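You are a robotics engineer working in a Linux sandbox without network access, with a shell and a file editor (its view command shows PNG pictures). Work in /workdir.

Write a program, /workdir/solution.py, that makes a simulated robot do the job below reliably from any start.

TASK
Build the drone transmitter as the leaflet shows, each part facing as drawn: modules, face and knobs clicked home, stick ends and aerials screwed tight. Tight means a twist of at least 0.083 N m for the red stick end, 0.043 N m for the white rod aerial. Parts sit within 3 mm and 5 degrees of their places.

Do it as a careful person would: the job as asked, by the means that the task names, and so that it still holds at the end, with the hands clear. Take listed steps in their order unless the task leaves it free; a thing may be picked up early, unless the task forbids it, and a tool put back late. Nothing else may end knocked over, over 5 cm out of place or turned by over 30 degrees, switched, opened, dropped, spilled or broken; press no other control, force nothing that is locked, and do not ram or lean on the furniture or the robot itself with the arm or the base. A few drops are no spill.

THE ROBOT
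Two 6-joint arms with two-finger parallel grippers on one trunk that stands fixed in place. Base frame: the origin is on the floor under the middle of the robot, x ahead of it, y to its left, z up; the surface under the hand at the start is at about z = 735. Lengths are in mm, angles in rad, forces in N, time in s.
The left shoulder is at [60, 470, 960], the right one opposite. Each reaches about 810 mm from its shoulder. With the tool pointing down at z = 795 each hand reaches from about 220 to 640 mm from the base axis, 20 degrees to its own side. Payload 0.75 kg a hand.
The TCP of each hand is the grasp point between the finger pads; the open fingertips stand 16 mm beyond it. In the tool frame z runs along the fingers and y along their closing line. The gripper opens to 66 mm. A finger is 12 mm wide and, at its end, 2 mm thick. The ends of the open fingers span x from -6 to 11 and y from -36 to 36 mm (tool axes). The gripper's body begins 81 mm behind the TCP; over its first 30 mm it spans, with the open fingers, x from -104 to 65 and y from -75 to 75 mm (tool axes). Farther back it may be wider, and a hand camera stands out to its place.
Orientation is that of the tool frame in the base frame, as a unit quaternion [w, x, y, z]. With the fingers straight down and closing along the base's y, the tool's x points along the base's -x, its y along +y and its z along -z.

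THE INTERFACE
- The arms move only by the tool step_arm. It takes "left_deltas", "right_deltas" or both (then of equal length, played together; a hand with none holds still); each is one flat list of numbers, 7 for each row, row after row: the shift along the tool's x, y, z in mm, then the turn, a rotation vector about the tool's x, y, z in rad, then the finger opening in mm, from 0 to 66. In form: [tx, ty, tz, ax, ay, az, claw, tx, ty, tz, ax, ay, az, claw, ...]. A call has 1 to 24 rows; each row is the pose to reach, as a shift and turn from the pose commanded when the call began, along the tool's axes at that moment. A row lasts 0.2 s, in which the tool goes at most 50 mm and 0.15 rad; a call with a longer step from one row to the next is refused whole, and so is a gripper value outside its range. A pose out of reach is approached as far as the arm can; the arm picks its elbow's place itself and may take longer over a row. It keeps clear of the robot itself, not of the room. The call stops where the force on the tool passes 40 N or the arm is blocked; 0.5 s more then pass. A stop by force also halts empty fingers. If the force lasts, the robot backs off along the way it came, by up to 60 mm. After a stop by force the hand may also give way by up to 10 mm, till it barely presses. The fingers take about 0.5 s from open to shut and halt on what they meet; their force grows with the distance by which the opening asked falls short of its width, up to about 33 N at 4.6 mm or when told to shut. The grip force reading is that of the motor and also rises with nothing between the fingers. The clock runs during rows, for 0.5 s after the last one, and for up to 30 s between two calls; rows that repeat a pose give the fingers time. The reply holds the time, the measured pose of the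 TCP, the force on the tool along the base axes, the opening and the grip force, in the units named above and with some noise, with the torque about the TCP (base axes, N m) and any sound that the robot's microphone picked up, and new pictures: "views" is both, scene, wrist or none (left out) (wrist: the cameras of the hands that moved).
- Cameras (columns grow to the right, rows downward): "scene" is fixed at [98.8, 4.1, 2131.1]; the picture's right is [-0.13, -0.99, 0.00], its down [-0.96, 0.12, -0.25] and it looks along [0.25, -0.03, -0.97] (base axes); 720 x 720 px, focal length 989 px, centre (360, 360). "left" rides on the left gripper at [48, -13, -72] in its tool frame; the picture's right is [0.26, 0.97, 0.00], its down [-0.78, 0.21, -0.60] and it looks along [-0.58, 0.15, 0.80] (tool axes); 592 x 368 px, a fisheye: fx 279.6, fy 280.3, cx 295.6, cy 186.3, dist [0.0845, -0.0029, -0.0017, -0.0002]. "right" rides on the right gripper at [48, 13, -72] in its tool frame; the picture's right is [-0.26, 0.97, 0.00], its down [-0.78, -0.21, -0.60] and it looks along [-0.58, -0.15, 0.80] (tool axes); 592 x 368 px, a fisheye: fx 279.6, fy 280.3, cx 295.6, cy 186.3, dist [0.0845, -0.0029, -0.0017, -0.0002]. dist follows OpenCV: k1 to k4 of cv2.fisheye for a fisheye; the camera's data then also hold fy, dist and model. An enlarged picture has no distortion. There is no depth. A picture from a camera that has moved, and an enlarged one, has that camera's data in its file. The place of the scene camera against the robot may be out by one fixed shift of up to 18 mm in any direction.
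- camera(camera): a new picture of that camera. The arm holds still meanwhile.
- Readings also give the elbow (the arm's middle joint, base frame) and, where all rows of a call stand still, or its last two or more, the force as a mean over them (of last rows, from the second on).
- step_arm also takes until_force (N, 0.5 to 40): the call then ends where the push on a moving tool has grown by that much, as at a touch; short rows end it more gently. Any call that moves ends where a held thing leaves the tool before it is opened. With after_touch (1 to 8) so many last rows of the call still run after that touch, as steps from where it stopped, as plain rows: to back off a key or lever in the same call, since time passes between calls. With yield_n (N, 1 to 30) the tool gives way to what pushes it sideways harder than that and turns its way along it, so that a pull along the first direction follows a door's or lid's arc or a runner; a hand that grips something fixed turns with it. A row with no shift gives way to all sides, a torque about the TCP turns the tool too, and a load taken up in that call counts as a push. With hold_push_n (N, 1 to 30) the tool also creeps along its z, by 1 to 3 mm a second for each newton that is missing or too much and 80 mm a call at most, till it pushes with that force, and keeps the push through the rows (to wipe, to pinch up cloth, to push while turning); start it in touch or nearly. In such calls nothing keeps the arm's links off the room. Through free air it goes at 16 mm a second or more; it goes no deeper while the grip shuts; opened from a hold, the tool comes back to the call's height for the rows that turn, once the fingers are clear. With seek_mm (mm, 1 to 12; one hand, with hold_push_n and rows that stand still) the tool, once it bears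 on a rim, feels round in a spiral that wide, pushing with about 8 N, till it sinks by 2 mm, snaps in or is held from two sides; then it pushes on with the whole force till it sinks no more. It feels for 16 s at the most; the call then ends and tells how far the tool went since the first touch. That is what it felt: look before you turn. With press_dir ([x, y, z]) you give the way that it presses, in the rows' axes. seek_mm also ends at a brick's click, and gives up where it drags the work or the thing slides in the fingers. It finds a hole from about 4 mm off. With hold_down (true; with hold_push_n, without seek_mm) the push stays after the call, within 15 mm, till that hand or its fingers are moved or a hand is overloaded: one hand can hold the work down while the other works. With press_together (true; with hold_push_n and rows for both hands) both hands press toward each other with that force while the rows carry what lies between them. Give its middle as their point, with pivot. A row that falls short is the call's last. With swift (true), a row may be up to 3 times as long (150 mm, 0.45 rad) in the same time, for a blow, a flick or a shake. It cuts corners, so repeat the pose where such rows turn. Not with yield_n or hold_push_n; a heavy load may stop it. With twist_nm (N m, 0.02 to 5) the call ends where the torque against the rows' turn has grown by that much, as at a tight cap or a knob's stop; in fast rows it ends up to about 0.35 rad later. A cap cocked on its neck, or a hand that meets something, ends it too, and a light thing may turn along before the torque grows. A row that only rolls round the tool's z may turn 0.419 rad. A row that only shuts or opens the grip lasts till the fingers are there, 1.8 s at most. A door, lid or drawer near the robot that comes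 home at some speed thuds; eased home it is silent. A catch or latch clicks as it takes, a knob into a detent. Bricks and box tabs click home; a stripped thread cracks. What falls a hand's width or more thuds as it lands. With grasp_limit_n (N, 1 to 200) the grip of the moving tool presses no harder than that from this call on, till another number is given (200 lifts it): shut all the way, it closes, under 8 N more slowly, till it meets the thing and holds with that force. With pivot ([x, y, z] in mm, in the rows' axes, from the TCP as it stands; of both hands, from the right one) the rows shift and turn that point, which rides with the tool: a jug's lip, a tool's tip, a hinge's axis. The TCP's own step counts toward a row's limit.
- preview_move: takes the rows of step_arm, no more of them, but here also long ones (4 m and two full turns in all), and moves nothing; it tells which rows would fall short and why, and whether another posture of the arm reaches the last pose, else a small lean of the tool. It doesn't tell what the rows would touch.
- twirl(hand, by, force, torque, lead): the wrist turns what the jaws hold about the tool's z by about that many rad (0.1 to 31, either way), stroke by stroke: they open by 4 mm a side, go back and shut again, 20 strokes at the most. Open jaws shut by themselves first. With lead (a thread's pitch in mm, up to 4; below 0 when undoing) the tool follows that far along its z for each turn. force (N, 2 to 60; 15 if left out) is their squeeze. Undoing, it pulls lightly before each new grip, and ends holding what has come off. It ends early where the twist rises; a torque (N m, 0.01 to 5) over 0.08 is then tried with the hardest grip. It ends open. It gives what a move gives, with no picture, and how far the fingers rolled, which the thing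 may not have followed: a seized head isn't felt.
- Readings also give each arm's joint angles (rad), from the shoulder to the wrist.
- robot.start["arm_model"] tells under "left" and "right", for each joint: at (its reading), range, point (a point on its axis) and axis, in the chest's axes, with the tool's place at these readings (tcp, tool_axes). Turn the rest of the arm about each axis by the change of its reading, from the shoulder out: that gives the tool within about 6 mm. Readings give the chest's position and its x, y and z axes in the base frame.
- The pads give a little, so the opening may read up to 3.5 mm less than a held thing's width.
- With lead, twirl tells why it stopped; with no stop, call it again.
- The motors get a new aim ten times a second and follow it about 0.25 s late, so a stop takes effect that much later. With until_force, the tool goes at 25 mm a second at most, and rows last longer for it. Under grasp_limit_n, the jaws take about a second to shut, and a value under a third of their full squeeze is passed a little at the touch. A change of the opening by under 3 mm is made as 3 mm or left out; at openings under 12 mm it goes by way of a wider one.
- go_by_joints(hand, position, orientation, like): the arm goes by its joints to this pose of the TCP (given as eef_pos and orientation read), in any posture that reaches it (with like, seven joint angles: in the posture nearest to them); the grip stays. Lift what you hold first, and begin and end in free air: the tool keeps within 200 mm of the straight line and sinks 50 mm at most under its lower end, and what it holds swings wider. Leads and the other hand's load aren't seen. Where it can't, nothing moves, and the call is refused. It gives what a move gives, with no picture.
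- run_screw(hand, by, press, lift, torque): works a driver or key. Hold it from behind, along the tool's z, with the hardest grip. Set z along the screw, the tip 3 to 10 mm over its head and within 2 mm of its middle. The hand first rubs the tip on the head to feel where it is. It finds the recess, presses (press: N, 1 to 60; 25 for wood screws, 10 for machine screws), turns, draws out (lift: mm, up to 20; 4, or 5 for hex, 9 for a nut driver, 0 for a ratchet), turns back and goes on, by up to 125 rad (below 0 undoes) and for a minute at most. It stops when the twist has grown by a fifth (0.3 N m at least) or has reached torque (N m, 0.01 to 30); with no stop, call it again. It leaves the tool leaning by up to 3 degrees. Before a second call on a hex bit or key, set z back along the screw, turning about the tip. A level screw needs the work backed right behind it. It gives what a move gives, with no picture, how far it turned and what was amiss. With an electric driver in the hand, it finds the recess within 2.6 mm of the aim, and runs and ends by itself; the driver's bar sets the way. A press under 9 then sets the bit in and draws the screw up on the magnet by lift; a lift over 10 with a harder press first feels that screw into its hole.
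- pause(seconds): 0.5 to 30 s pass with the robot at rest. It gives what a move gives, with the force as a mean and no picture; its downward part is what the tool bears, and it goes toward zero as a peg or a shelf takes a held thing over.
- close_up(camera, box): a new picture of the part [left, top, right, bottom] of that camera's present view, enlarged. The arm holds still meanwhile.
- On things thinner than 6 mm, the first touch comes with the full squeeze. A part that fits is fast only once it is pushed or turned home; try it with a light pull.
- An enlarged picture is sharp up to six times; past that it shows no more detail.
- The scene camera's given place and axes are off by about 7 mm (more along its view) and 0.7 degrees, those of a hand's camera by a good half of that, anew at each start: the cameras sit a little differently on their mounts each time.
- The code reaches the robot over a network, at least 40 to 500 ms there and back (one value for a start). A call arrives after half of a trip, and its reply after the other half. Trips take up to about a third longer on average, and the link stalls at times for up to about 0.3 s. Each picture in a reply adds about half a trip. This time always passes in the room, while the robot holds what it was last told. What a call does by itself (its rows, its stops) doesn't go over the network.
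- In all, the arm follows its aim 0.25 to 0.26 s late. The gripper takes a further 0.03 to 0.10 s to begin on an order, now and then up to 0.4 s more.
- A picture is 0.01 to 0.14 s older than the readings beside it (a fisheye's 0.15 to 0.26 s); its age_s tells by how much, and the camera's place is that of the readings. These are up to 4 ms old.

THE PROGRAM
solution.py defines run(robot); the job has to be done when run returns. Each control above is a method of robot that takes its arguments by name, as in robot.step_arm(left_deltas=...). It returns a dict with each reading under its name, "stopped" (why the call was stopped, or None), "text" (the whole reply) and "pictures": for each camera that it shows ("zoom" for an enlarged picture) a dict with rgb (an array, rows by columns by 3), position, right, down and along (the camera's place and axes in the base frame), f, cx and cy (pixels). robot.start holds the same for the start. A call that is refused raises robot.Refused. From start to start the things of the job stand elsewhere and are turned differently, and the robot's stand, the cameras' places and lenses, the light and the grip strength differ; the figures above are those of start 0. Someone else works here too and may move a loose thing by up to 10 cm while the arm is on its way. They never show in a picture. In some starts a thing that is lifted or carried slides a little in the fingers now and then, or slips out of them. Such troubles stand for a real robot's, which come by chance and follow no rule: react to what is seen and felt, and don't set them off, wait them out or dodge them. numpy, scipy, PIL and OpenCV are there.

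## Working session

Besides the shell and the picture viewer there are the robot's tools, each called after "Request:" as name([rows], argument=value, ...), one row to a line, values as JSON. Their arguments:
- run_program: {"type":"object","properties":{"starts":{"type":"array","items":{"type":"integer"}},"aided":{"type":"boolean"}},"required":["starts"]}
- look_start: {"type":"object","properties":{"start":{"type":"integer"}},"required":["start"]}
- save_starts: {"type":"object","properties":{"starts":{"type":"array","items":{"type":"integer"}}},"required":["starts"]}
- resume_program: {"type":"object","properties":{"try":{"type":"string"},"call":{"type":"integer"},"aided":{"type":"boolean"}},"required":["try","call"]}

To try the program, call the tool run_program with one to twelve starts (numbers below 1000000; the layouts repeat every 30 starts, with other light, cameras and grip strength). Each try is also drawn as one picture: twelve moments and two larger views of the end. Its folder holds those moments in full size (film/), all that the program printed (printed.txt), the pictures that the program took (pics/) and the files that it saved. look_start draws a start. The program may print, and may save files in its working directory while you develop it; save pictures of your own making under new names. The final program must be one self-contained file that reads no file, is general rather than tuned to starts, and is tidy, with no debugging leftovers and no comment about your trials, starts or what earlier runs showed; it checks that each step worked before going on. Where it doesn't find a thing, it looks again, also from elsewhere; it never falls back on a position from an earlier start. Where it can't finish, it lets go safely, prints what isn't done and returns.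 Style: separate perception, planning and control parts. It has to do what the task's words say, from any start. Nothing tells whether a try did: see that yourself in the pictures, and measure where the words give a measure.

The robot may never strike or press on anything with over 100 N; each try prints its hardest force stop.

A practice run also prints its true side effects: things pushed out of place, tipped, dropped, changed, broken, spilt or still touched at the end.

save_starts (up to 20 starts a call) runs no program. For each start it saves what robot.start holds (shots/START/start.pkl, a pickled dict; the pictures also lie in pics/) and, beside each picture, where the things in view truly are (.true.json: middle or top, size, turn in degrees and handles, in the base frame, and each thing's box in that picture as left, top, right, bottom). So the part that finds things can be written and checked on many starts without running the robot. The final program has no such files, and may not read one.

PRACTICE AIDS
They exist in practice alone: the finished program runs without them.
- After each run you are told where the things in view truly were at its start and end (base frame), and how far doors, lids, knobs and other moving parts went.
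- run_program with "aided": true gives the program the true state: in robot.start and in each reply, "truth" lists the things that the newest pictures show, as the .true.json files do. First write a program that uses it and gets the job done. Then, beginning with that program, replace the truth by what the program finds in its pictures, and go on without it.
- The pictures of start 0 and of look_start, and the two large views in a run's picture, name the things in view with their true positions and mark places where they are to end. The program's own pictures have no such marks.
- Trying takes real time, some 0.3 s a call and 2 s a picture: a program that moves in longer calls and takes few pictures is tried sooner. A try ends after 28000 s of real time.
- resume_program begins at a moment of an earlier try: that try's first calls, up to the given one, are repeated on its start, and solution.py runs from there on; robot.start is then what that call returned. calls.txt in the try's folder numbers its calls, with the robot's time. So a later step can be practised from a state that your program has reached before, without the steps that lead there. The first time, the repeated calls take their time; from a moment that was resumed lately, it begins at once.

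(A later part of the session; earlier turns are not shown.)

Request:
run_program(starts=[0,2,3,4])

```text
start 0: the program ran to its end; ended at 3062 s after 2914 calls; force stops 0; side effects: none; picture: runs/025_start0/film.png
truly, at the start (base frame, mm): grey transmitter base middle [562.0, -70.0, 749.0], turned -30.0 degrees; green transmitter board middle [471.0, 98.0, 743.0], turned -75.0 degrees; teal transmitter battery middle [395.0, -94.0, 747.0], turned 27.0 degrees; control stick unit middle [667.0, 308.0, 762.0], turned 34.0 degrees; orange toggle switch unit middle [545.0, 272.0, 761.0], turned -176.0 degrees; silver vibration motor middle [381.0, 133.0, 748.0], turned -171.0 degrees; control stick unit middle [631.0, 155.0, 762.0], turned -92.0 degrees; orange toggle switch unit middle [395.0, 46.0, 761.0], turned -90.0 degrees; silver vibration motor middle [325.0, -137.0, 748.0], turned -176.0 degrees; blue display module middle [386.0, 292.0, 744.0], turned 163.0 degrees; silver radio module middle [637.0, 239.0, 744.0], turned -5.0 degrees; cream transmitter face middle [690.0, -339.0, 751.0], turned 161.0 degrees; red stick end middle [371.0, -212.0, 741.0], turned 86.0 degrees; yellow-topped knob middle [488.0, -314.0, 742.0], turned -69.0 degrees; white rod aerial middle [366.0, -319.0, 793.0], turned -120.0 degrees; red stick end middle [388.0, -38.0, 741.0], turned -87.0 degrees
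truly, at the end (base frame, mm): grey transmitter base middle [472.0, -361.0, 749.0], turned 9.0 degrees; green transmitter board middle [471.0, -357.0, 749.0], turned 9.0 degrees; teal transmitter battery middle [481.0, -417.0, 753.0], turned 9.0 degrees; control stick unit middle [524.0, -355.0, 768.0], turned 9.0 degrees; orange toggle switch unit middle [521.0, -312.0, 767.0], turned -171.0 degrees; silver vibration motor middle [536.0, -404.0, 754.0], turned 172.0 degrees; control stick unit middle [421.0, -372.0, 768.0], turned -171.0 degrees; orange toggle switch unit middle [410.0, -330.0, 767.0], turned 9.0 degrees; silver vibration motor middle [426.0, -423.0, 754.0], turned 115.0 degrees; blue display module middle [474.0, -375.0, 760.0], turned 9.0 degrees; silver radio module middle [468.0, -338.0, 759.0], turned 9.0 degrees; cream transmitter face middle [474.0, -371.0, 772.0], turned 9.0 degrees; red stick end middle [421.0, -372.0, 795.0], turned 125.0 degrees; yellow-topped knob middle [492.0, -316.0, 782.0], turned -52.0 degrees; white rod aerial middle [500.0, -285.0, 803.0], turned -112.0 degrees; red stick end middle [524.0, -355.0, 795.0], turned 122.0 degrees
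built

start 2: the program ran to its end; ended at 221 s after 146 calls; force stops 0; side effects: none; picture: runs/025_start2/film.png
truly, at the start (base frame, mm): grey transmitter base middle [568.0, 11.0, 749.0], turned -164.0 degrees; green transmitter board middle [373.0, 8.0, 743.0], turned 26.0 degrees; teal transmitter battery middle [387.0, 337.0, 747.0], turned 101.0 degrees; control stick unit middle [673.0, 218.0, 762.0], turned 141.0 degrees; orange toggle switch unit middle [538.0, 261.0, 761.0], turned 128.0 degrees; silver vibration motor middle [365.0, -73.0, 748.0], turned -4.0 degrees; control stick unit middle [527.0, 412.0, 762.0], turned 71.0 degrees; orange toggle switch unit middle [280.0, 146.0, 761.0], turned 9.0 degrees; silver vibration motor middle [477.0, 137.0, 748.0], turned 170.0 degrees; blue display module middle [359.0, 257.0, 744.0], turned 145.0 degrees; silver radio module middle [304.0, 375.0, 744.0], turned -33.0 degrees; cream transmitter face middle [604.0, -230.0, 751.0], turned 6.0 degrees; red stick end middle [380.0, -152.0, 741.0], turned 170.0 degrees; yellow-topped knob middle [319.0, -78.0, 742.0], turned 107.0 degrees; white rod aerial middle [445.0, -321.0, 793.0], turned -95.0 degrees; red stick end middle [436.0, -74.0, 741.0], turned -106.0 degrees
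truly, at the end (base frame, mm): grey transmitter base middle [568.0, 11.0, 749.0], turned -164.0 degrees; green transmitter board middle [373.0, 8.0, 743.0], turned 26.0 degrees; teal transmitter battery middle [387.0, 337.0, 747.0], turned 101.0 degrees; control stick unit middle [673.0, 218.0, 762.0], turned 141.0 degrees; orange toggle switch unit middle [538.0, 261.0, 761.0], turned 128.0 degrees; silver vibration motor middle [365.0, -73.0, 748.0], turned -4.0 degrees; control stick unit middle [527.0, 412.0, 762.0], turned 71.0 degrees; orange toggle switch unit middle [280.0, 146.0, 761.0], turned 9.0 degrees; silver vibration motor middle [477.0, 137.0, 748.0], turned 170.0 degrees; blue display module middle [359.0, 257.0, 744.0], turned 145.0 degrees; silver radio module middle [304.0, 375.0, 744.0], turned -33.0 degrees; cream transmitter face middle [604.0, -230.0, 751.0], turned 6.0 degrees; red stick end middle [380.0, -152.0, 741.0], turned 170.0 degrees; yellow-topped knob middle [319.0, -78.0, 742.0], turned 107.0 degrees; white rod aerial middle [445.0, -321.0, 793.0], turned -95.0 degrees; red stick end middle [436.0, -74.0, 741.0], turned -106.0 degrees
stuck the toggle switch cannot be found

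start 3: the program ran to its end; ended at 284 s after 279 calls; force stops 0; side effects: none; picture: runs/025_start3/film.png
truly, at the start (base frame, mm): grey transmitter base middle [544.0, 152.0, 749.0], turned 70.0 degrees; green transmitter board middle [357.0, 453.0, 743.0], turned 170.0 degrees; teal transmitter battery middle [294.0, 117.0, 747.0], turned -148.0 degrees; control stick unit middle [596.0, 383.0, 762.0], turned 80.0 degrees; orange toggle switch unit middle [302.0, 302.0, 761.0], turned 163.0 degrees; silver vibration motor middle [278.0, 217.0, 748.0], turned -164.0 degrees; control stick unit middle [384.0, 253.0, 762.0], turned 101.0 degrees; orange toggle switch unit middle [322.0, 538.0, 761.0], turned -23.0 degrees; silver vibration motor middle [368.0, 65.0, 748.0], turned 59.0 degrees; blue display module middle [474.0, 542.0, 744.0], turned -73.0 degrees; silver radio module middle [407.0, 49.0, 744.0], turned 99.0 degrees; cream transmitter face middle [505.0, -94.0, 751.0], turned 79.0 degrees; red stick end middle [280.0, -222.0, 741.0], turned 169.0 degrees; yellow-topped knob middle [306.0, -36.0, 742.0], turned -169.0 degrees; white rod aerial middle [426.0, -257.0, 793.0], turned -99.0 degrees; red stick end middle [344.0, -125.0, 741.0], turned 108.0 degrees
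truly, at the end (base frame, mm): grey transmitter base middle [366.0, -143.0, 749.0], turned 40.0 degrees; green transmitter board middle [357.0, 453.0, 743.0], turned 170.0 degrees; teal transmitter battery middle [294.0, 117.0, 747.0], turned -148.0 degrees; control stick unit middle [596.0, 383.0, 762.0], turned 80.0 degrees; orange toggle switch unit middle [302.0, 302.0, 761.0], turned 163.0 degrees; silver vibration motor middle [278.0, 217.0, 748.0], turned -164.0 degrees; control stick unit middle [384.0, 253.0, 762.0], turned 101.0 degrees; orange toggle switch unit middle [322.0, 538.0, 761.0], turned -23.0 degrees; silver vibration motor middle [368.0, 65.0, 748.0], turned 59.0 degrees; blue display module middle [474.0, 542.0, 744.0], turned -73.0 degrees; silver radio module middle [277.0, 22.0, 744.0], turned 90.0 degrees; cream transmitter face middle [538.0, -418.0, 751.0], turned 60.0 degrees; red stick end middle [280.0, -222.0, 741.0], turned 169.0 degrees; yellow-topped knob middle [306.0, -36.0, 742.0], turned -169.0 degrees; white rod aerial middle [451.0, -231.0, 747.0], turned -27.0 degrees; red stick end middle [337.0, -298.0, 744.0], turned 90.0 degrees
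Refused('row 1 steps farther than a row can; nothing moved')

start 4: the program ran to its end; ended at 248 s after 152 calls; force stops 0; side effects: none; picture: runs/025_start4/film.png
truly, at the start (base frame, mm): grey transmitter base middle [521.0, -138.0, 749.0], turned -88.0 degrees; green transmitter board middle [481.0, 14.0, 743.0], turned -88.0 degrees; teal transmitter battery middle [385.0, 137.0, 747.0], turned -104.0 degrees; control stick unit middle [390.0, -20.0, 762.0], turned 12.0 degrees; orange toggle switch unit middle [504.0, 206.0, 761.0], turned -60.0 degrees; silver vibration motor middle [620.0, 44.0, 748.0], turned 115.0 degrees; control stick unit middle [305.0, 139.0, 762.0], turned -28.0 degrees; orange toggle switch unit middle [318.0, -54.0, 761.0], turned -77.0 degrees; silver vibration motor middle [372.0, -112.0, 748.0], turned -168.0 degrees; blue display module middle [326.0, 245.0, 744.0], turned -122.0 degrees; silver radio module middle [573.0, 59.0, 744.0], turned -56.0 degrees; cream transmitter face middle [492.0, -362.0, 751.0], turned -111.0 degrees; red stick end middle [447.0, 102.0, 741.0], turned -55.0 degrees; yellow-topped knob middle [244.0, -35.0, 742.0], turned -152.0 degrees; white rod aerial middle [299.0, -393.0, 793.0], turned -113.0 degrees; red stick end middle [371.0, -533.0, 741.0], turned -37.0 degrees
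truly, at the end (base frame, mm): grey transmitter base middle [521.0, -138.0, 749.0], turned -88.0 degrees; green transmitter board middle [481.0, 14.0, 743.0], turned -88.0 degrees; teal transmitter battery middle [385.0, 137.0, 747.0], turned -104.0 degrees; control stick unit middle [390.0, -20.0, 762.0], turned 12.0 degrees; orange toggle switch unit middle [504.0, 206.0, 761.0], turned -60.0 degrees; silver vibration motor middle [620.0, 44.0, 748.0], turned 115.0 degrees; control stick unit middle [305.0, 139.0, 762.0], turned -28.0 degrees; orange toggle switch unit middle [318.0, -54.0, 761.0], turned -77.0 degrees; silver vibration motor middle [372.0, -112.0, 748.0], turned -168.0 degrees; blue display module middle [326.0, 245.0, 744.0], turned -122.0 degrees; silver radio module middle [573.0, 59.0, 744.0], turned -56.0 degrees; cream transmitter face middle [492.0, -362.0, 751.0], turned -111.0 degrees; red stick end middle [447.0, 102.0, 741.0], turned -55.0 degrees; yellow-topped knob middle [244.0, -35.0, 742.0], turned -152.0 degrees; white rod aerial middle [299.0, -393.0, 793.0], turned -113.0 degrees; red stick end middle [371.0, -533.0, 741.0], turned -37.0 degrees
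stuck the aerial cannot be found
```

```bash
cd /workdir; python3 dev/sum.py 025
```

```text
025_start0 (17) 61:knob is not where it was; 866:insp toggle switch s0.63 [-0.7 0.3 3.8|-0.1 -0.5 0.4]; END 2914 calls, t 3062 cpu 48
025_start2 (0) lacking ['toggle switch']; 146:STUCK the toggle switch cannot be found; END 146 calls, t 221 cpu 8
025_start3 (0) 136:stick end is not where it was; 278:EXC Traceback (most recent call last):; raise Refused(got["refused"]); Refused: row 1 steps farther than a row can; nothing moved; END 278 calls, t 284 cpu 11
025_start4 (0) lacking ['aerial']; 152:STUCK the aerial cannot be found; END 152 calls, t 248 cpu 9
```

```bash
cd /workdir && grep -E "stroke|twists|inspect" runs/025_start0/log.txt | cut -c3-130 | awk 'NR<=32 || NR>50' | head -60; cut -d' ' -f1,3- runs/025_start0/log.txt | awk '{print $2}' | sort | uniq -c | sort -rn | head -8
```

```text
217 inspect battery support 0.71 0.77 [0.7 -0.2 0.3 | -0.0 -0.8 -0.4] clicked False
324 inspect board support 0.69 0.65 [0.5 0.2 -0.5 | 0.2 -0.1 0.1] clicked False
421 inspect radio module support 0.54 0.71 [-0.1 0.3 1.1 | -1.1 -1.3 -0.0] clicked True
539 inspect display module support 0.61 0.66 [0.4 0.0 0.0 | -0.3 -0.6 0.1] clicked True
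588 inspect motor support 0.62 0.69 [0.2 0.2 0.3 | 0.2 0.2 0.0] clicked False
701 inspect motor support 0.57 0.81 [0.1 0.0 0.3 | 0.1 -0.6 -0.0] clicked False
763 inspect toggle switch support 0.65 0.76 [0.6 0.5 -0.7 | 0.9 -0.4 -0.7] clicked False
866 inspect toggle switch support 0.63 0.63 [-0.7 0.3 3.8 | -0.1 -0.5 0.4] clicked False
961 inspect stick unit support 0.58 0.76 [-0.2 0.3 1.5 | -0.0 0.2 0.0] clicked False
1069 inspect stick unit support 0.63 0.67 [-0.1 0.5 1.8 | 0.3 0.0 0.1] clicked False
1147 inspect face support 0.70 0.72 [-0.2 -0.3 -0.9 | 0.4 0.5 -0.5] clicked True
1198 inspect knob support 0.50 0.78 [0.1 -0.2 -0.5 | 0.3 1.3 -0.0] clicked True
1265 inspect knob support 0.54 0.65 [0.4 0.1 -1.5 | -0.1 0.4 -0.0] clicked True
1397 inspect stick end support 0.55 0.47 [-0.1 0.1 -1.1 | 0.3 0.3 0.0] clicked False
1409   stroke left 16.99 firm 0 gap 11.40 [0.4 0.2 -0.2]
1420   stroke left 11.61 firm 0 gap 11.80 [1.0 0.5 1.5]
1431   stroke left 6.21 firm 0 gap 11.80 [0.7 0.3 -0.3]
1441   twists [-0.01, 0.04, 0.0]
1441   stroke left 0.83 firm 0 gap 11.80 [0.0 -0.6 -1.2]
1453   twists [0.01, -0.01, -0.01]
1453   stroke left 0.33 firm 0 gap 11.80 [0.3 0.2 -0.4]
1466   twists [0.11, 0.15, 0.11]
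1466   stroke left -0.15 firm 1 gap 11.40 [0.2 -0.8 -0.3]
1476   twists [0.08, 0.09, 0.1]
1476   stroke left -0.64 firm 0 gap 11.80 [0.4 0.6 -0.6]
1488   twists [0.11, 0.04, 0.07]
1488   stroke left -1.12 firm 0 gap 9.90 [0.6 -2.7 0.5]
1499   twists [0.1, 0.09, 0.1]
1499   stroke left -1.61 firm 0 gap 9.90 [0.5 -1.8 0.9]
1512   twists [0.07, 0.0, 0.0]
1512   stroke left -2.10 firm 0 gap 11.40 [-0.0 -1.1 0.2]
1523   twists [0.06, 0.05, 0.02]
1624   stroke left -7.03 firm 1 gap 9.90 [0.7 -1.4 0.5]
1640   twists [0.02, 0.0, -0.02]
1640   stroke left -7.53 firm 0 gap 11.80 [0.3 0.5 1.3]
1651   twists [0.22, 0.18, 0.2]
1651   stroke left -8.01 firm 1 gap 11.80 [1.4 -0.8 0.5]
1665   twists [0.07, 0.08, 0.04]
1665   stroke left -8.50 firm 0 gap 11.40 [0.3 0.1 0.0]
1674   twists [0.07, 0.04, 0.03]
1674   stroke left -8.99 firm 0 gap 11.40 [0.1 -1.5 -0.1]
1684   twists [0.15, 0.15, 0.14]
1684   stroke left -9.49 firm 1 gap 9.90 [0.9 -1.8 -0.5]
1697   twists [0.03, 0.06, 0.08]
1697   stroke left -9.98 firm 0 gap 11.00 [0.5 -1.4 -0.9]
1707   twists [0.09, 0.06, 0.08]
1707   stroke left -10.47 firm 0 gap 9.50 [1.1 -0.7 0.1]
1718   twists [-0.04, 0.01, -0.03]
1718   stroke left -10.98 firm 0 gap 11.40 [-0.2 0.7 0.5]
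1728   twists [0.08, 0.07, 0.08]
1728   stroke left -11.46 firm 0 gap 11.00 [-0.3 -2.2 0.1]
1739   twists [0.02, 0.01, 0.01]
1739   stroke left -11.96 firm 0 gap 11.40 [-0.7 -0.4 -0.4]
1750   twists [0.09, 0.08, 0.09]
1750   stroke left -12.44 firm 0 gap 9.50 [-0.0 -2.4 -0.4]
1760   twists [-0.04, -0.03, -0.01]
1760   stroke left -12.95 firm 0 gap 11.40 [0.2 0.7 0.6]
1769   twists [-0.02, -0.09, -0.02]
1769   stroke left -13.45 firm 0 gap 11.40 [0.1 0.6 0.8]
1787   twists [0.04, 0.06, 0.01]
    727 settle
    354 press
    182 base
    116 judge
    115 stroke
     97 twists
     75 load
     69 locate
```

```bash
cd /workdir && dev/lg 025_start3 0 | cut -c1-150 | tail -32; grep -E "blob|judge toggle" runs/025_start2/log.txt | grep -B3 -A0 "None" | cut -c1-150 | head -30
```

```text
       ~~~~~~~~~^^
File "solution.py", line 2345, in build
  self.persist(self.fit_part, kind, seat)
  ~~~~~~~~~~~~^^^^^^^^^^^^^^^^^^^^^^^^^^^
File "solution.py", line 2332, in persist
  if step(*arguments):
     ~~~~^^^^^^^^^^^^
File "solution.py", line 2317, in fit_part
  self.ferry(things[0])
  ~~~~~~~~~~^^^^^^^^^^^
File "solution.py", line 2285, in ferry
  worker.take(move.thing, move.hold)
  ~~~~~~~~~~~^^^^^^^^^^^^^^^^^^^^^^^
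File "solution.py", line 1995, in take
  self.grip(0, grasp_limit_n=200)
  ~~~~~~~~~^^^^^^^^^^^^^^^^^^^^^^
File "solution.py", line 1840, in grip
  return self.send([self.chain.forward(self.q + DROOP)], **options)
         ~~~~~~~~~^^^^^^^^^^^^^^^^^^^^^^^^^^^^^^^^^^^^^^^^^^^^^^^^^
File "solution.py", line 1725, in send
  reply = self.read(self.robot.step_arm(**{self.side + "_deltas": np.ravel(rows).tolist()}, **options))
                    ~~~~~~~~~~~~~~~~~~~^^^^^^^^^^^^^^^^^^^^^^^^^^^^^^^^^^^^^^^^^^^^^^^^^^^^^^^^^^^^^^^
File "solution.py", line 2396, in call
  r = getattr(self._r, name)(**kw); CALLS[0] += 1; _last['t'] = r.get('time_s', _last.get('t'))
         ~~~~~~~~~~~~^^
fused: row 1 steps farther than a row can; nothing moved

278 END t 284 cpu 11
```

```bash
cd /workdir && awk '$1==0' runs/025_start3/log.txt | cut -c3-150 | grep -v CHECKP; awk '$1<=3 && $2>=262' runs/025_start3/log.txt | cut -c1-170 | head -24
```

```text
4 mount True [-4.8 -5.2 3.2 | 0.4 -0.0 -0.1]
32 mount True [0.7 0.1 4.7 | 0.1 -0.3 -0.3]
53 lacking []
53 site left [375.0 -150.0] cost 14.2 ['radio module', 'knob', 'stick end', 'face']
53 take left radio module [410.5 48.4 743.8] lean 0 cost 0.3
70 leave radio module [282.5 22.5 735.0] 1.00
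90 take right knob [384.5 -191.1 742.0] lean 0 cost 0.0
107 leave knob [522.5 -257.5 735.0] 1.00
129 take right stick end [349.3 -126.1 740.6] lean 50 cost 3.4
136 SETBACK the stick end is not where it was
141 site left [375.0 -150.0] cost 13.1 ['face', 'stick end']
141 take right face [510.5 -93.7 751.5] lean 10 cost 0.1
163 leave face [542.5 -417.5 735.0] 1.00
184 take right stick end [349.0 -125.6 741.5] lean 50 cost 3.3
200 leave stick end [342.5 -297.5 735.0] 1.00
221 take left base [550.0 151.5 748.4] lean 10 cost 0.1
236 drag [559.4 148.7 736.7] [375.0 -150.0 735.0]
248 take right battery [299.7 116.9 745.5] lean 30 cost 1.2
278 EXC Traceback (most recent call last):
278 END t 284 cpu 11
3 262     settle [-2.1 -6.7 -25.0 | -2.9 0.4 -0.4] step [0.0 38.8 0.0 3.9 0.0 -0.0] got [0.0 0.3 -0.5 -0.0 -0.4 0.0]
3 263     settle [-2.1 -6.8 -25.0 | -2.9 0.4 -0.4] step [0.0 38.6 0.0 4.2 0.0 -0.0] got [0.1 0.5 -0.7 -0.3 0.3 -0.5]
3 264     settle [-2.1 -6.9 -25.0 | -2.9 0.5 -0.5] step [0.0 38.3 0.0 4.7 3.4 -0.0] got [0.3 0.2 -0.1 -1.5 -0.2 0.3]
3 265     settle [-2.2 -6.9 -25.0 | -2.8 0.5 -0.5] step [0.0 38.1 0.0 5.6 3.7 -0.0] got [-0.1 0.0 -0.3 0.1 -0.2 -0.8]
3 266     settle [-2.3 -7.0 -25.1 | -2.9 0.5 -0.6] step [0.0 38.2 0.0 6.2 4.1 -0.0] got [-0.2 0.6 -0.9 -0.2 0.8 -0.1]
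3 267     settle [-2.4 -7.1 -25.0 | -2.8 0.6 -0.5] step [0.0 37.8 0.0 7.5 4.5 -0.0] got [0.0 0.1 -0.2 -0.0 -0.2 0.0]
3 268     settle [-2.4 -7.1 -25.0 | -2.8 0.6 -0.5] step [0.0 37.7 0.0 7.7 4.9 -0.0] got [0.0 0.1 -0.2 -0.0 -0.2 0.0]
3 269     settle [-2.4 -7.2 -25.0 | -2.9 0.6 -0.5] step [0.0 37.6 1.2 6.7 3.4 -0.0] got [0.1 0.1 -0.4 -0.0 0.6 -0.0]
3 271     settle [0.9 -11.9 -44.7 | -3.6 1.5 -1.0] step [-8.8 63.8 9.4 5.7 -14.7 0.0] got [-2.2 -0.5 6.5 6.9 -23.1 -5.3]
3 272     settle [1.5 -13.5 -42.9 | -4.2 1.2 -1.5] step [-6.7 62.4 5.3 -2.2 0.0 15.9] got [-0.2 -0.8 1.6 0.0 -2.1 0.1]
3 273     settle [1.5 -13.3 -42.2 | -4.2 1.1 -1.6] step [-6.5 61.8 4.2 -2.7 2.9 16.3] got [-0.0 -0.2 0.4 -0.0 -0.2 2.0]
3 274     settle [1.5 -13.2 -42.0 | -4.2 1.1 -1.5] step [-6.5 61.6 3.9 -2.7 2.8 15.5] got [-0.2 -0.7 1.6 -0.3 -2.2 0.0]
3 275     settle [1.6 -13.0 -41.3 | -4.2 1.1 -1.6] step [-6.3 61.1 2.9 -3.0 4.1 16.0] got [-0.1 -0.3 0.5 -0.0 -0.7 1.8]
3 276     settle [1.6 -13.0 -41.0 | -4.2 1.1 -1.5] step [-6.2 60.9 2.6 -3.0 4.6 15.2] got [-0.1 0.1 -0.1 -0.0 -0.1 -0.0]
3 277     settle [1.5 -13.0 -41.1 | -4.2 1.1 -1.5] step [-6.1 60.9 2.6 -3.0 4.7 15.2] got [-0.3 -0.5 1.0 0.2 -0.7 1.1]
3 278     settle [1.4 -12.7 -40.6 | -4.2 1.0 -1.5] step [-5.8 60.5 2.0 -3.3 4.8 14.3] got [-0.2 -0.4 0.3 0.2 0.1 0.3]
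1 278   at grip [1.4 -12.2 -40.3 | -4.2 1.0 -1.4]
0 278 EXC Traceback (most recent call last):
    (experiment if 'experiment' in globals() else main)(job)
0 278 END t 284 cpu 11
```

```bash
cd /workdir && grep -E "blob" runs/025_start2/log.txt | cut -c3-110 | head -40 | grep -v "stick\|knob\|motor\|base\|face\|module\|batt\|board"; echo; grep -E "blob|gone" runs/025_start4/log.txt | cut -c3-110 | grep -v "stick\|knob\|motor\|base\|face\|module\|batt\|board\|toggle" | head -20
```

```text
23 blob [459.0 -342.0 745.0] 4703 holder with aerials [448.7 -342.8 787.9] 85.42
42 blob [545.2 263.7 745.0] 584 toggle switch [542.0 259.5 762.5] 128.28

28 blob [293.9 -415.8 745.0] 3881 aerial holder [295.3 -413.8 740.2] 66.71
74 blob [288.3 -476.1 745.0] 332 None
94 blob [281.6 -518.6 745.0] 1969 aerial [283.7 -451.0 783.1] -0.00
95 blob [296.5 -501.7 745.0] 539 None
```

```bash
cd /workdir && wc -l src/*.py && ls
```

```text
    16 src/00_head.py
    83 src/10_geometry.py
   165 src/15_kinematics.py
   136 src/20_mesh.py
   128 src/25_parts.py
   125 src/27_kinds.py
    95 src/30_view.py
    80 src/35_grid.py
   171 src/40_fit.py
    73 src/42_colours.py
   137 src/45_scene.py
    75 src/47_identify.py
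   119 src/60_plan.py
   264 src/62_grasps.py
   213 src/70_arm.py
   333 src/75_worker.py
   146 src/80_job.py
  2359 total
dev
pics
runs
shots
solution.py
src
start0
```

```bash
cd /workdir && cat src/00_head.py src/10_geometry.py src/15_kinematics.py src/20_mesh.py
```

```text
"""Builds the drone transmitter of the leaflet with two soft arms.

Sections: geometry, shapes of the parts, perception, planning, control, the job.
Lengths are in mm, angles in rad. A pose is a 4 x 4 matrix.
"""
import itertools
from dataclasses import dataclass, replace
from functools import cached_property

import cv2
import numpy as np
from scipy.spatial import ConvexHull
from scipy.spatial.transform import Rotation

cv2.setNumThreads(1)


# =============================================================================
# Geometry
# =============================================================================

DEG = np.pi / 180
EX, EY, EZ = np.eye(3)
TABLE_Z = 735.0


def rot(vector):
    return cv2.Rodrigues(np.asarray(vector, float).reshape(3))[0]


def rotvec(matrix):
    return Rotation.from_matrix(matrix[:3, :3]).as_rotvec()


def pose(position=(0, 0, 0), rotation=None):
    T = np.eye(4)
    T[:3, 3] = position
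    if rotation is not None:
        T[:3, :3] = rotation
    return T


def flat_pose(x, y, z, yaw=0.0):
    return pose((x, y, z), rot(EZ * yaw))


def inverse(T):
    return pose(-T[:3, :3].T @ T[:3, 3], T[:3, :3].T)


def apply(T, points):
    return np.asarray(points, float) @ T[:3, :3].T + T[:3, 3]


def shifted(T, shift):
    """T moved along the axes of the frame that it is given in."""
    return pose(T[:3, 3] + shift, T[:3, :3])


def nudged(T, step):
    """T moved by step[:3] and turned about its own origin by step[3:], in the outer axes."""
    return pose(T[:3, 3] + step[:3], rot(step[3:]) @ T[:3, :3])


def difference(A, B):
    """The step that nudges B onto A."""
    return np.r_[A[:3, 3] - B[:3, 3], rotvec(A[:3, :3] @ B[:3, :3].T)]


def yaw_of(T):
    return np.arctan2(T[1, 0], T[0, 0])


def wrap(angle, period=2 * np.pi):
    return (angle + period / 2) % period - period / 2


def norm(vectors):
    return np.linalg.norm(vectors, axis=-1)


def unit(vectors):
    vectors = np.asarray(vectors, float)
    return vectors / np.maximum(norm(vectors), 1e-12)[..., None]


def heading(angle):
    return np.array([np.cos(angle), np.sin(angle), 0.0])


def turn_between(a, b):
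    """The shortest rotation vector that takes the unit vector a to b."""
    axis = np.cross(a, b)
    return unit(axis) * np.arctan2(norm(axis), a @ b)


def tukey(residual, limit):
    return np.clip(1 - (residual / limit) ** 2, 0, None) ** 2



# =============================================================================
# Kinematics
# =============================================================================

MOVING_JOINTS = [0, 1, 3, 4, 5, 6]


def about(axis, angles):
    """Rotations about one axis (1 for y, 2 for z) by an array of angles."""
    angles = np.asarray(angles, float)
    R = np.zeros(angles.shape + (3, 3))
    i, j = (axis + 1) % 3, (axis + 2) % 3
    R[..., axis, axis] = 1
    R[..., i, i] = R[..., j, j] = np.cos(angles)
    R[..., j, i], R[..., i, j] = np.sin(angles), -np.sin(angles)
    return R


class Chain:
    """Waist, shoulder, elbow and a wrist of three joints, with the measures of the arm's model."""

    def __init__(self, model, chest):
        points = np.array(model["point"]) + chest
        self.shoulder = points[1]
        upper = points[3] - points[1]
        self.upper, self.fore = norm(upper), norm(points[5] - points[3])
        self.hand = norm(np.array(model["tcp"]) + chest - points[5])
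        mirror = np.sign(model["axis"][0][2])
        self.signs = np.array([mirror, 1, 1, mirror, 1, mirror])
        self.crook = np.arctan2(upper @ heading(mirror * model["at"][0]), upper[2]) - model["at"][1]
        self.low, self.high = np.array(model["range"])[MOVING_JOINTS].T

    def links(self, q):
        """The tool's pose, and a point on each joint's axis with its direction."""
        waist = about(2, q[0])
        forearm = waist @ about(1, q[1] + q[2])
        rolled = forearm @ about(2, q[3])
        tool = rolled @ about(1, q[4]) @ about(2, q[5])
        elbow = self.shoulder + self.upper * (waist @ about(1, q[1] + self.crook))[:, 2]
        wrist = elbow + self.fore * forearm[:, 2]
        points = np.array([self.shoulder, self.shoulder, elbow, wrist, wrist, wrist])
        axes = np.array([EZ, waist[:, 1], waist[:, 1], forearm[:, 2], rolled[:, 1], tool[:, 2]])
        return pose(wrist + self.hand * tool[:, 2], tool), points, axes

    def forward(self, q):
        return self.links(q)[0]

    def jacobian(self, q):
        T, points, axes = self.links(q)
        return np.r_[np.cross(axes, T[:3, 3] - points).T, axes.T]

    def load(self, q):
        """The lever of the hand's weight about each joint, in units of the upper arm."""
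        T, points, axes = self.links(q)
        return (np.cross(T[:3, 3] - 120 * T[:3, 2] - points, -EZ) * axes).sum(1) / self.upper

    def refine(self, q, T):
        """The joint angles that best suit both their coarse readings and the tool's pose as read."""
        J = self.jacobian(q)
        weighted = J.T / np.repeat([0.08, 0.0015], 3) ** 2
        return q + np.linalg.solve(weighted @ J + np.eye(6) / 0.0008 ** 2, weighted @ difference(T, self.forward(q)))

    def joints(self, T):
        """Elbow-up joint angles for poses (..., 4, 4); a pose out of reach gets the stretched arm."""
        reach = T[..., :3, 3] - self.hand * T[..., :3, 2] - self.shoulder
        waist = np.arctan2(reach[..., 1], reach[..., 0])
        span = norm(reach)
        bend = np.arccos(np.clip((span ** 2 - self.upper ** 2 - self.fore ** 2) / (2 * self.upper * self.fore), -1, 1))
        lift = np.arctan2(self.fore * np.sin(bend), self.upper + self.fore * np.cos(bend))
        shoulder = np.arccos(reach[..., 2] / span) - lift - self.crook
        elbow = bend + self.crook
        M = np.swapaxes(about(2, waist) @ about(1, shoulder + elbow), -1, -2) @ T[..., :3, :3]
        return np.stack([waist, shoulder, elbow, np.arctan2(M[..., 1, 2], M[..., 0, 2]),
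                         np.arccos(np.clip(M[..., 2, 2], -1, 1)), np.arctan2(M[..., 2, 1], -M[..., 2, 0])], -1)


def carried(step_at, to):
    """The matrix that takes a nudge about one point to the same motion as a nudge about another."""
    M = np.eye(6)
    M[:3, 3:] = np.cross(np.eye(3), to - step_at).T
    return M


class Calibration:
    """Where the tool truly is for the joints as read: a Kalman filter fed by pictures of the mat.

    Its state holds the stand's place on the mat, the joints' offsets, their sag under load, their play,
    a shift of the tool, and a part of the joints' error that fades as the arm moves on.
    """

    STAND, OFFSET, SAG, PLAY, TOOL, DRIFT = (slice(6 * k, 6 * k + 6) for k in range(6))
    SPREAD = np.r_[[20, 20, 4, 0.004, 0.004, 0.03], [0.015, 0.01, 0.02, 0.05, 0.03, 0.05],
                   [0, 0.012, 0.008, 0.004, 0.004, 0], [0.001] * 6, [0.7] * 3, [0.003] * 3, [0.003] * 6]

    def __init__(self, chain, q):
        self.chain, self.q = chain, q
        self.state, self.cov = np.zeros(36), np.diag(self.SPREAD ** 2)
        self.state[self.PLAY] = -0.001
        self.slack = np.zeros(6)  # which side of its play each joint lies on

    def track(self, q):
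        travel = q - self.q
        keep = np.ones(36)
        keep[self.DRIFT] = np.exp(-np.abs(travel) / 0.15 - 0.002)
        self.state *= keep
        self.cov = self.cov * np.outer(keep, keep) + np.diag((1 - keep ** 2) * self.SPREAD ** 2)
        self.slack = np.clip(self.slack + travel / 0.002, -1, 1)
        self.q = q

    def stand(self):
        middle = pose(self.chain.shoulder * (1, 0, 1) + (350, 0, -200))
        return nudged(middle, self.state[self.STAND]) @ inverse(middle), middle[:3, 3]

    def share_stand(self, other):
        """Takes over what the other arm has learnt about the stand."""
        self.state[self.STAND] = other.state[self.STAND]
        self.cov[self.STAND, self.STAND] = other.cov[self.STAND, self.STAND] + np.diag(self.SPREAD[self.STAND] / 10) ** 2

    def error(self, q):
        x = self.state
        return x[self.OFFSET] + x[self.SAG] * self.chain.load(q) + x[self.PLAY] * self.slack + x[self.DRIFT]

    def tool(self, q):
        return self.true_tool(q + self.error(q))

    def true_joints(self, T):
        """The true joint angles for true poses (..., 4, 4) of the tool."""
        return self.chain.joints(inverse(self.stand()[0]) @ T @ inverse(nudged(np.eye(4), self.state[self.TOOL])))

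    def true_tool(self, true_joints):
        return self.stand()[0] @ self.chain.forward(true_joints) @ nudged(np.eye(4), self.state[self.TOOL])

    def joints(self, T):
        """The joint readings at which the tool truly has the pose T."""
        true = self.true_joints(T)
        return true - self.error(true - self.state[self.OFFSET])

    def jacobian(self):
        return np.kron(np.eye(2), self.stand()[0][:3, :3]) @ self.chain.jacobian(self.q + self.error(self.q))

    def slopes(self, point):
        """How the tool is nudged about a point by each number of the state."""
        middle, T, J = self.stand()[1], self.tool(self.q), self.jacobian()
        at_tool = np.c_[carried(middle, T[:3, 3]), J, J * self.chain.load(self.q), J * self.slack,
                        np.kron(np.eye(2), T[:3, :3]), J]
        return carried(T[:3, 3], point) @ at_tool

    def camera(self, mount):
        """The pose of a camera on the tool, and its covariance."""
        T = self.tool(self.q) @ mount
        A = self.slopes(T[:3, 3])
        return T, A @ self.cov @ A.T

    def learn(self, mount, measured, information):
        """Takes in a measured pose of the camera; information may be blind in some directions."""
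        before = self.state.copy()
        for _ in range(3):
            T = self.tool(self.q) @ mount
            A = self.slopes(T[:3, 3])
            gain = self.cov @ A.T @ np.linalg.solve(np.eye(6) + information @ A @ self.cov @ A.T, information)
            self.state = before + gain @ (difference(measured, T) + A @ (self.state - before))
        cov = self.cov - gain @ A @ self.cov
        self.cov = (cov + cov.T) / 2

# =============================================================================
# Shapes
# =============================================================================

# The colour of each material's level faces, under a light that makes the mat look as given.
COLOURS = {
    "mat": (112, 148, 190), "grey": (108, 110, 116), "cream": (234, 232, 215),
    "black": (39, 38, 39), "dark": (85, 86, 90), "red": (208, 91, 89),
    "ruby": (154, 29, 33), "teal": (106, 182, 191), "white": (245, 245, 245),
    "green": (52, 100, 66), "label": (80, 140, 105), "blue": (60, 95, 200),
    "lcd": (128, 145, 112), "orange": (250, 130, 75), "yellow": (250, 215, 65),
    "brass": (187, 149, 69), "steel": (190, 190, 194), "bore": (61, 11, 15),
    "open": (80, 105, 135), "finger": (35, 37, 42),
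}
MATERIAL = {name: index for index, name in enumerate(COLOURS)}
ALBEDO = np.array(list(COLOURS.values()), np.float32)
SHINE = np.array([{"mat": 0, "open": 0, "brass": 2, "steel": 2.5}.get(name, 1) for name in COLOURS])


class Mesh:
    """Flat quads with a material each, and the edges between them."""

    def __init__(self, quads, material, edges, sides, crease):
        self.quads, self.material = quads, material
        self.edges, self.sides, self.crease = edges, sides, crease
        cross = np.cross(quads[:, 2] - quads[:, 0], quads[:, 3] - quads[:, 1])
        self.normals, self.areas = unit(cross), norm(cross) / 2
        corners = quads.reshape(-1, 3)
        self.low, self.high = corners.min(0), corners.max(0)

    def moved(self, T):
        return Mesh(apply(T, self.quads), self.material, apply(T, self.edges), self.sides, self.crease)

    def at(self, x=0.0, y=0.0, z=0.0):
        return self.moved(pose((x, y, z)))

    def surface(self, spacing):
        """Points all over the quads, at most spacing apart."""
        points = []
        for a, b, c, d in self.quads:
            u = np.linspace(0, 1, 2 + int(max(norm(b - a), norm(c - d)) / spacing))[:, None, None]
            v = np.linspace(0, 1, 2 + int(max(norm(d - a), norm(c - b)) / spacing))[None, :, None]
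            points.append(((a + u * (b - a)) * (1 - v) + (d + u * (c - d)) * v).reshape(-1, 3))
        points = np.concatenate(points)
        return points[np.unique(np.round(points / (0.6 * spacing)), axis=0, return_index=True)[1]]


def join(*meshes):
    first = np.cumsum([0] + [len(m.quads) for m in meshes])
    return Mesh(np.concatenate([m.quads for m in meshes]), np.concatenate([m.material for m in meshes]),
                np.concatenate([m.edges for m in meshes]),
                np.concatenate([m.sides + n for m, n in zip(meshes, first)]),
                np.concatenate([m.crease for m in meshes]))


def loft(rings, materials, bottom=None, top=None):
    """A skin through rings of points (anticlockwise, outside first), with optional caps."""
    rings = np.asarray(rings, float)
    count, n = rings.shape[:2]
    i, j = np.arange(n), np.roll(np.arange(n), -1)
    quads = [np.stack([a[i], a[j], b[j], b[i]], 1) for a, b in zip(rings, rings[1:])]
    names = [name for name in materials for _ in i]
    bands = [band * n + i for band in range(count - 1)]
    ends = []
    for name, ring, band in ((bottom, rings[0][::-1], 0), (top, rings[-1], -1)):
        if name is None:
            ends.append(bands[band] if bands else np.zeros(n, int))
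            continue
        ends.append(np.full(n, len(names)))
        k = np.arange(n // 2 - 1)
        quads.append(np.stack([ring[k], ring[k + 1], ring[n - 2 - k], ring[n - 1 - k]], 1))
        names += [name] * len(k)
    faces = [ends[0]] + bands + [ends[1]]
    edges = [np.stack([ring[i], ring[j]], 1) for ring in rings]
    sides = [np.stack(pair, 1) for pair in zip(faces, faces[1:])]
    edges += [np.stack([a[j], b[j]], 1) for a, b in zip(rings, rings[1:])]
    sides += [np.stack([band[i], band[j]], 1) for band in bands]
    mesh = Mesh(np.concatenate(quads), np.array([MATERIAL[name] for name in names]),
                np.concatenate(edges), np.concatenate(sides), None)
    a, b = mesh.sides.T
    mesh.crease = ((a == b) | (mesh.material[a] != mesh.material[b])
                   | ((mesh.normals[a] * mesh.normals[b]).sum(1) < np.cos(35 * DEG)))
    return mesh


def outline(half_x, half_y, radius, z, steps):
    """A rectangle with corners rounded in so many steps; sharp with none."""
    points = []
    for quarter, (sx, sy) in enumerate(((1, 1), (-1, 1), (-1, -1), (1, -1))):
        if steps == 0:
            points.append((sx * half_x, sy * half_y, z))
            continue
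        for angle in (quarter + np.linspace(0, 1, steps + 1)) * np.pi / 2:
            points.append((sx * (half_x - radius) + radius * np.cos(angle),
                           sy * (half_y - radius) + radius * np.sin(angle), z))
    return points


def bands_of(profile, material):
    """Each step of a profile may name the material that is used from the band before it on."""
    names = []
    for step in profile[1:]:
        material = step[2] if len(step) > 2 else material
        names.append(material)
    return names


def prism(half_x, half_y, profile, material, radius=0.0, steps=0, bottom=None, top=None):
    """A (rounded) rectangle swept along a profile of (outward offset, z)."""
    rings = [outline(half_x + o, half_y + o, max(radius + o, 0.2), z, steps) for o, z, *_ in profile]
    return loft(rings, bands_of(profile, material), bottom, top)


def lathe(profile, material, bottom=None, top=None, facets=24):
    """A round body from a profile of (radius, z)."""
    angles = np.arange(facets) * 2 * np.pi / facets
    rings = [np.c_[r * np.cos(angles), r * np.sin(angles), np.full(facets, z)] for r, z, *_ in profile]
    return loft(rings, bands_of(profile, material), bottom, top)


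def box(half_x, half_y, z0, z1, material, radius=0.0, steps=0):
    return prism(half_x, half_y, [(0, z0), (0, z1)], material, radius, steps, material, material)


def patch(half_x, half_y, z, material):
    return prism(half_x, half_y, [(0, z + 0.03)], material, top=material)


def disc(radius, z, material, facets=24):
    return lathe([(radius, z + 0.03)], material, top=material, facets=facets)


def pair(mesh, x, y):
    return join(mesh.at(-x, y), mesh.at(x, y))
```

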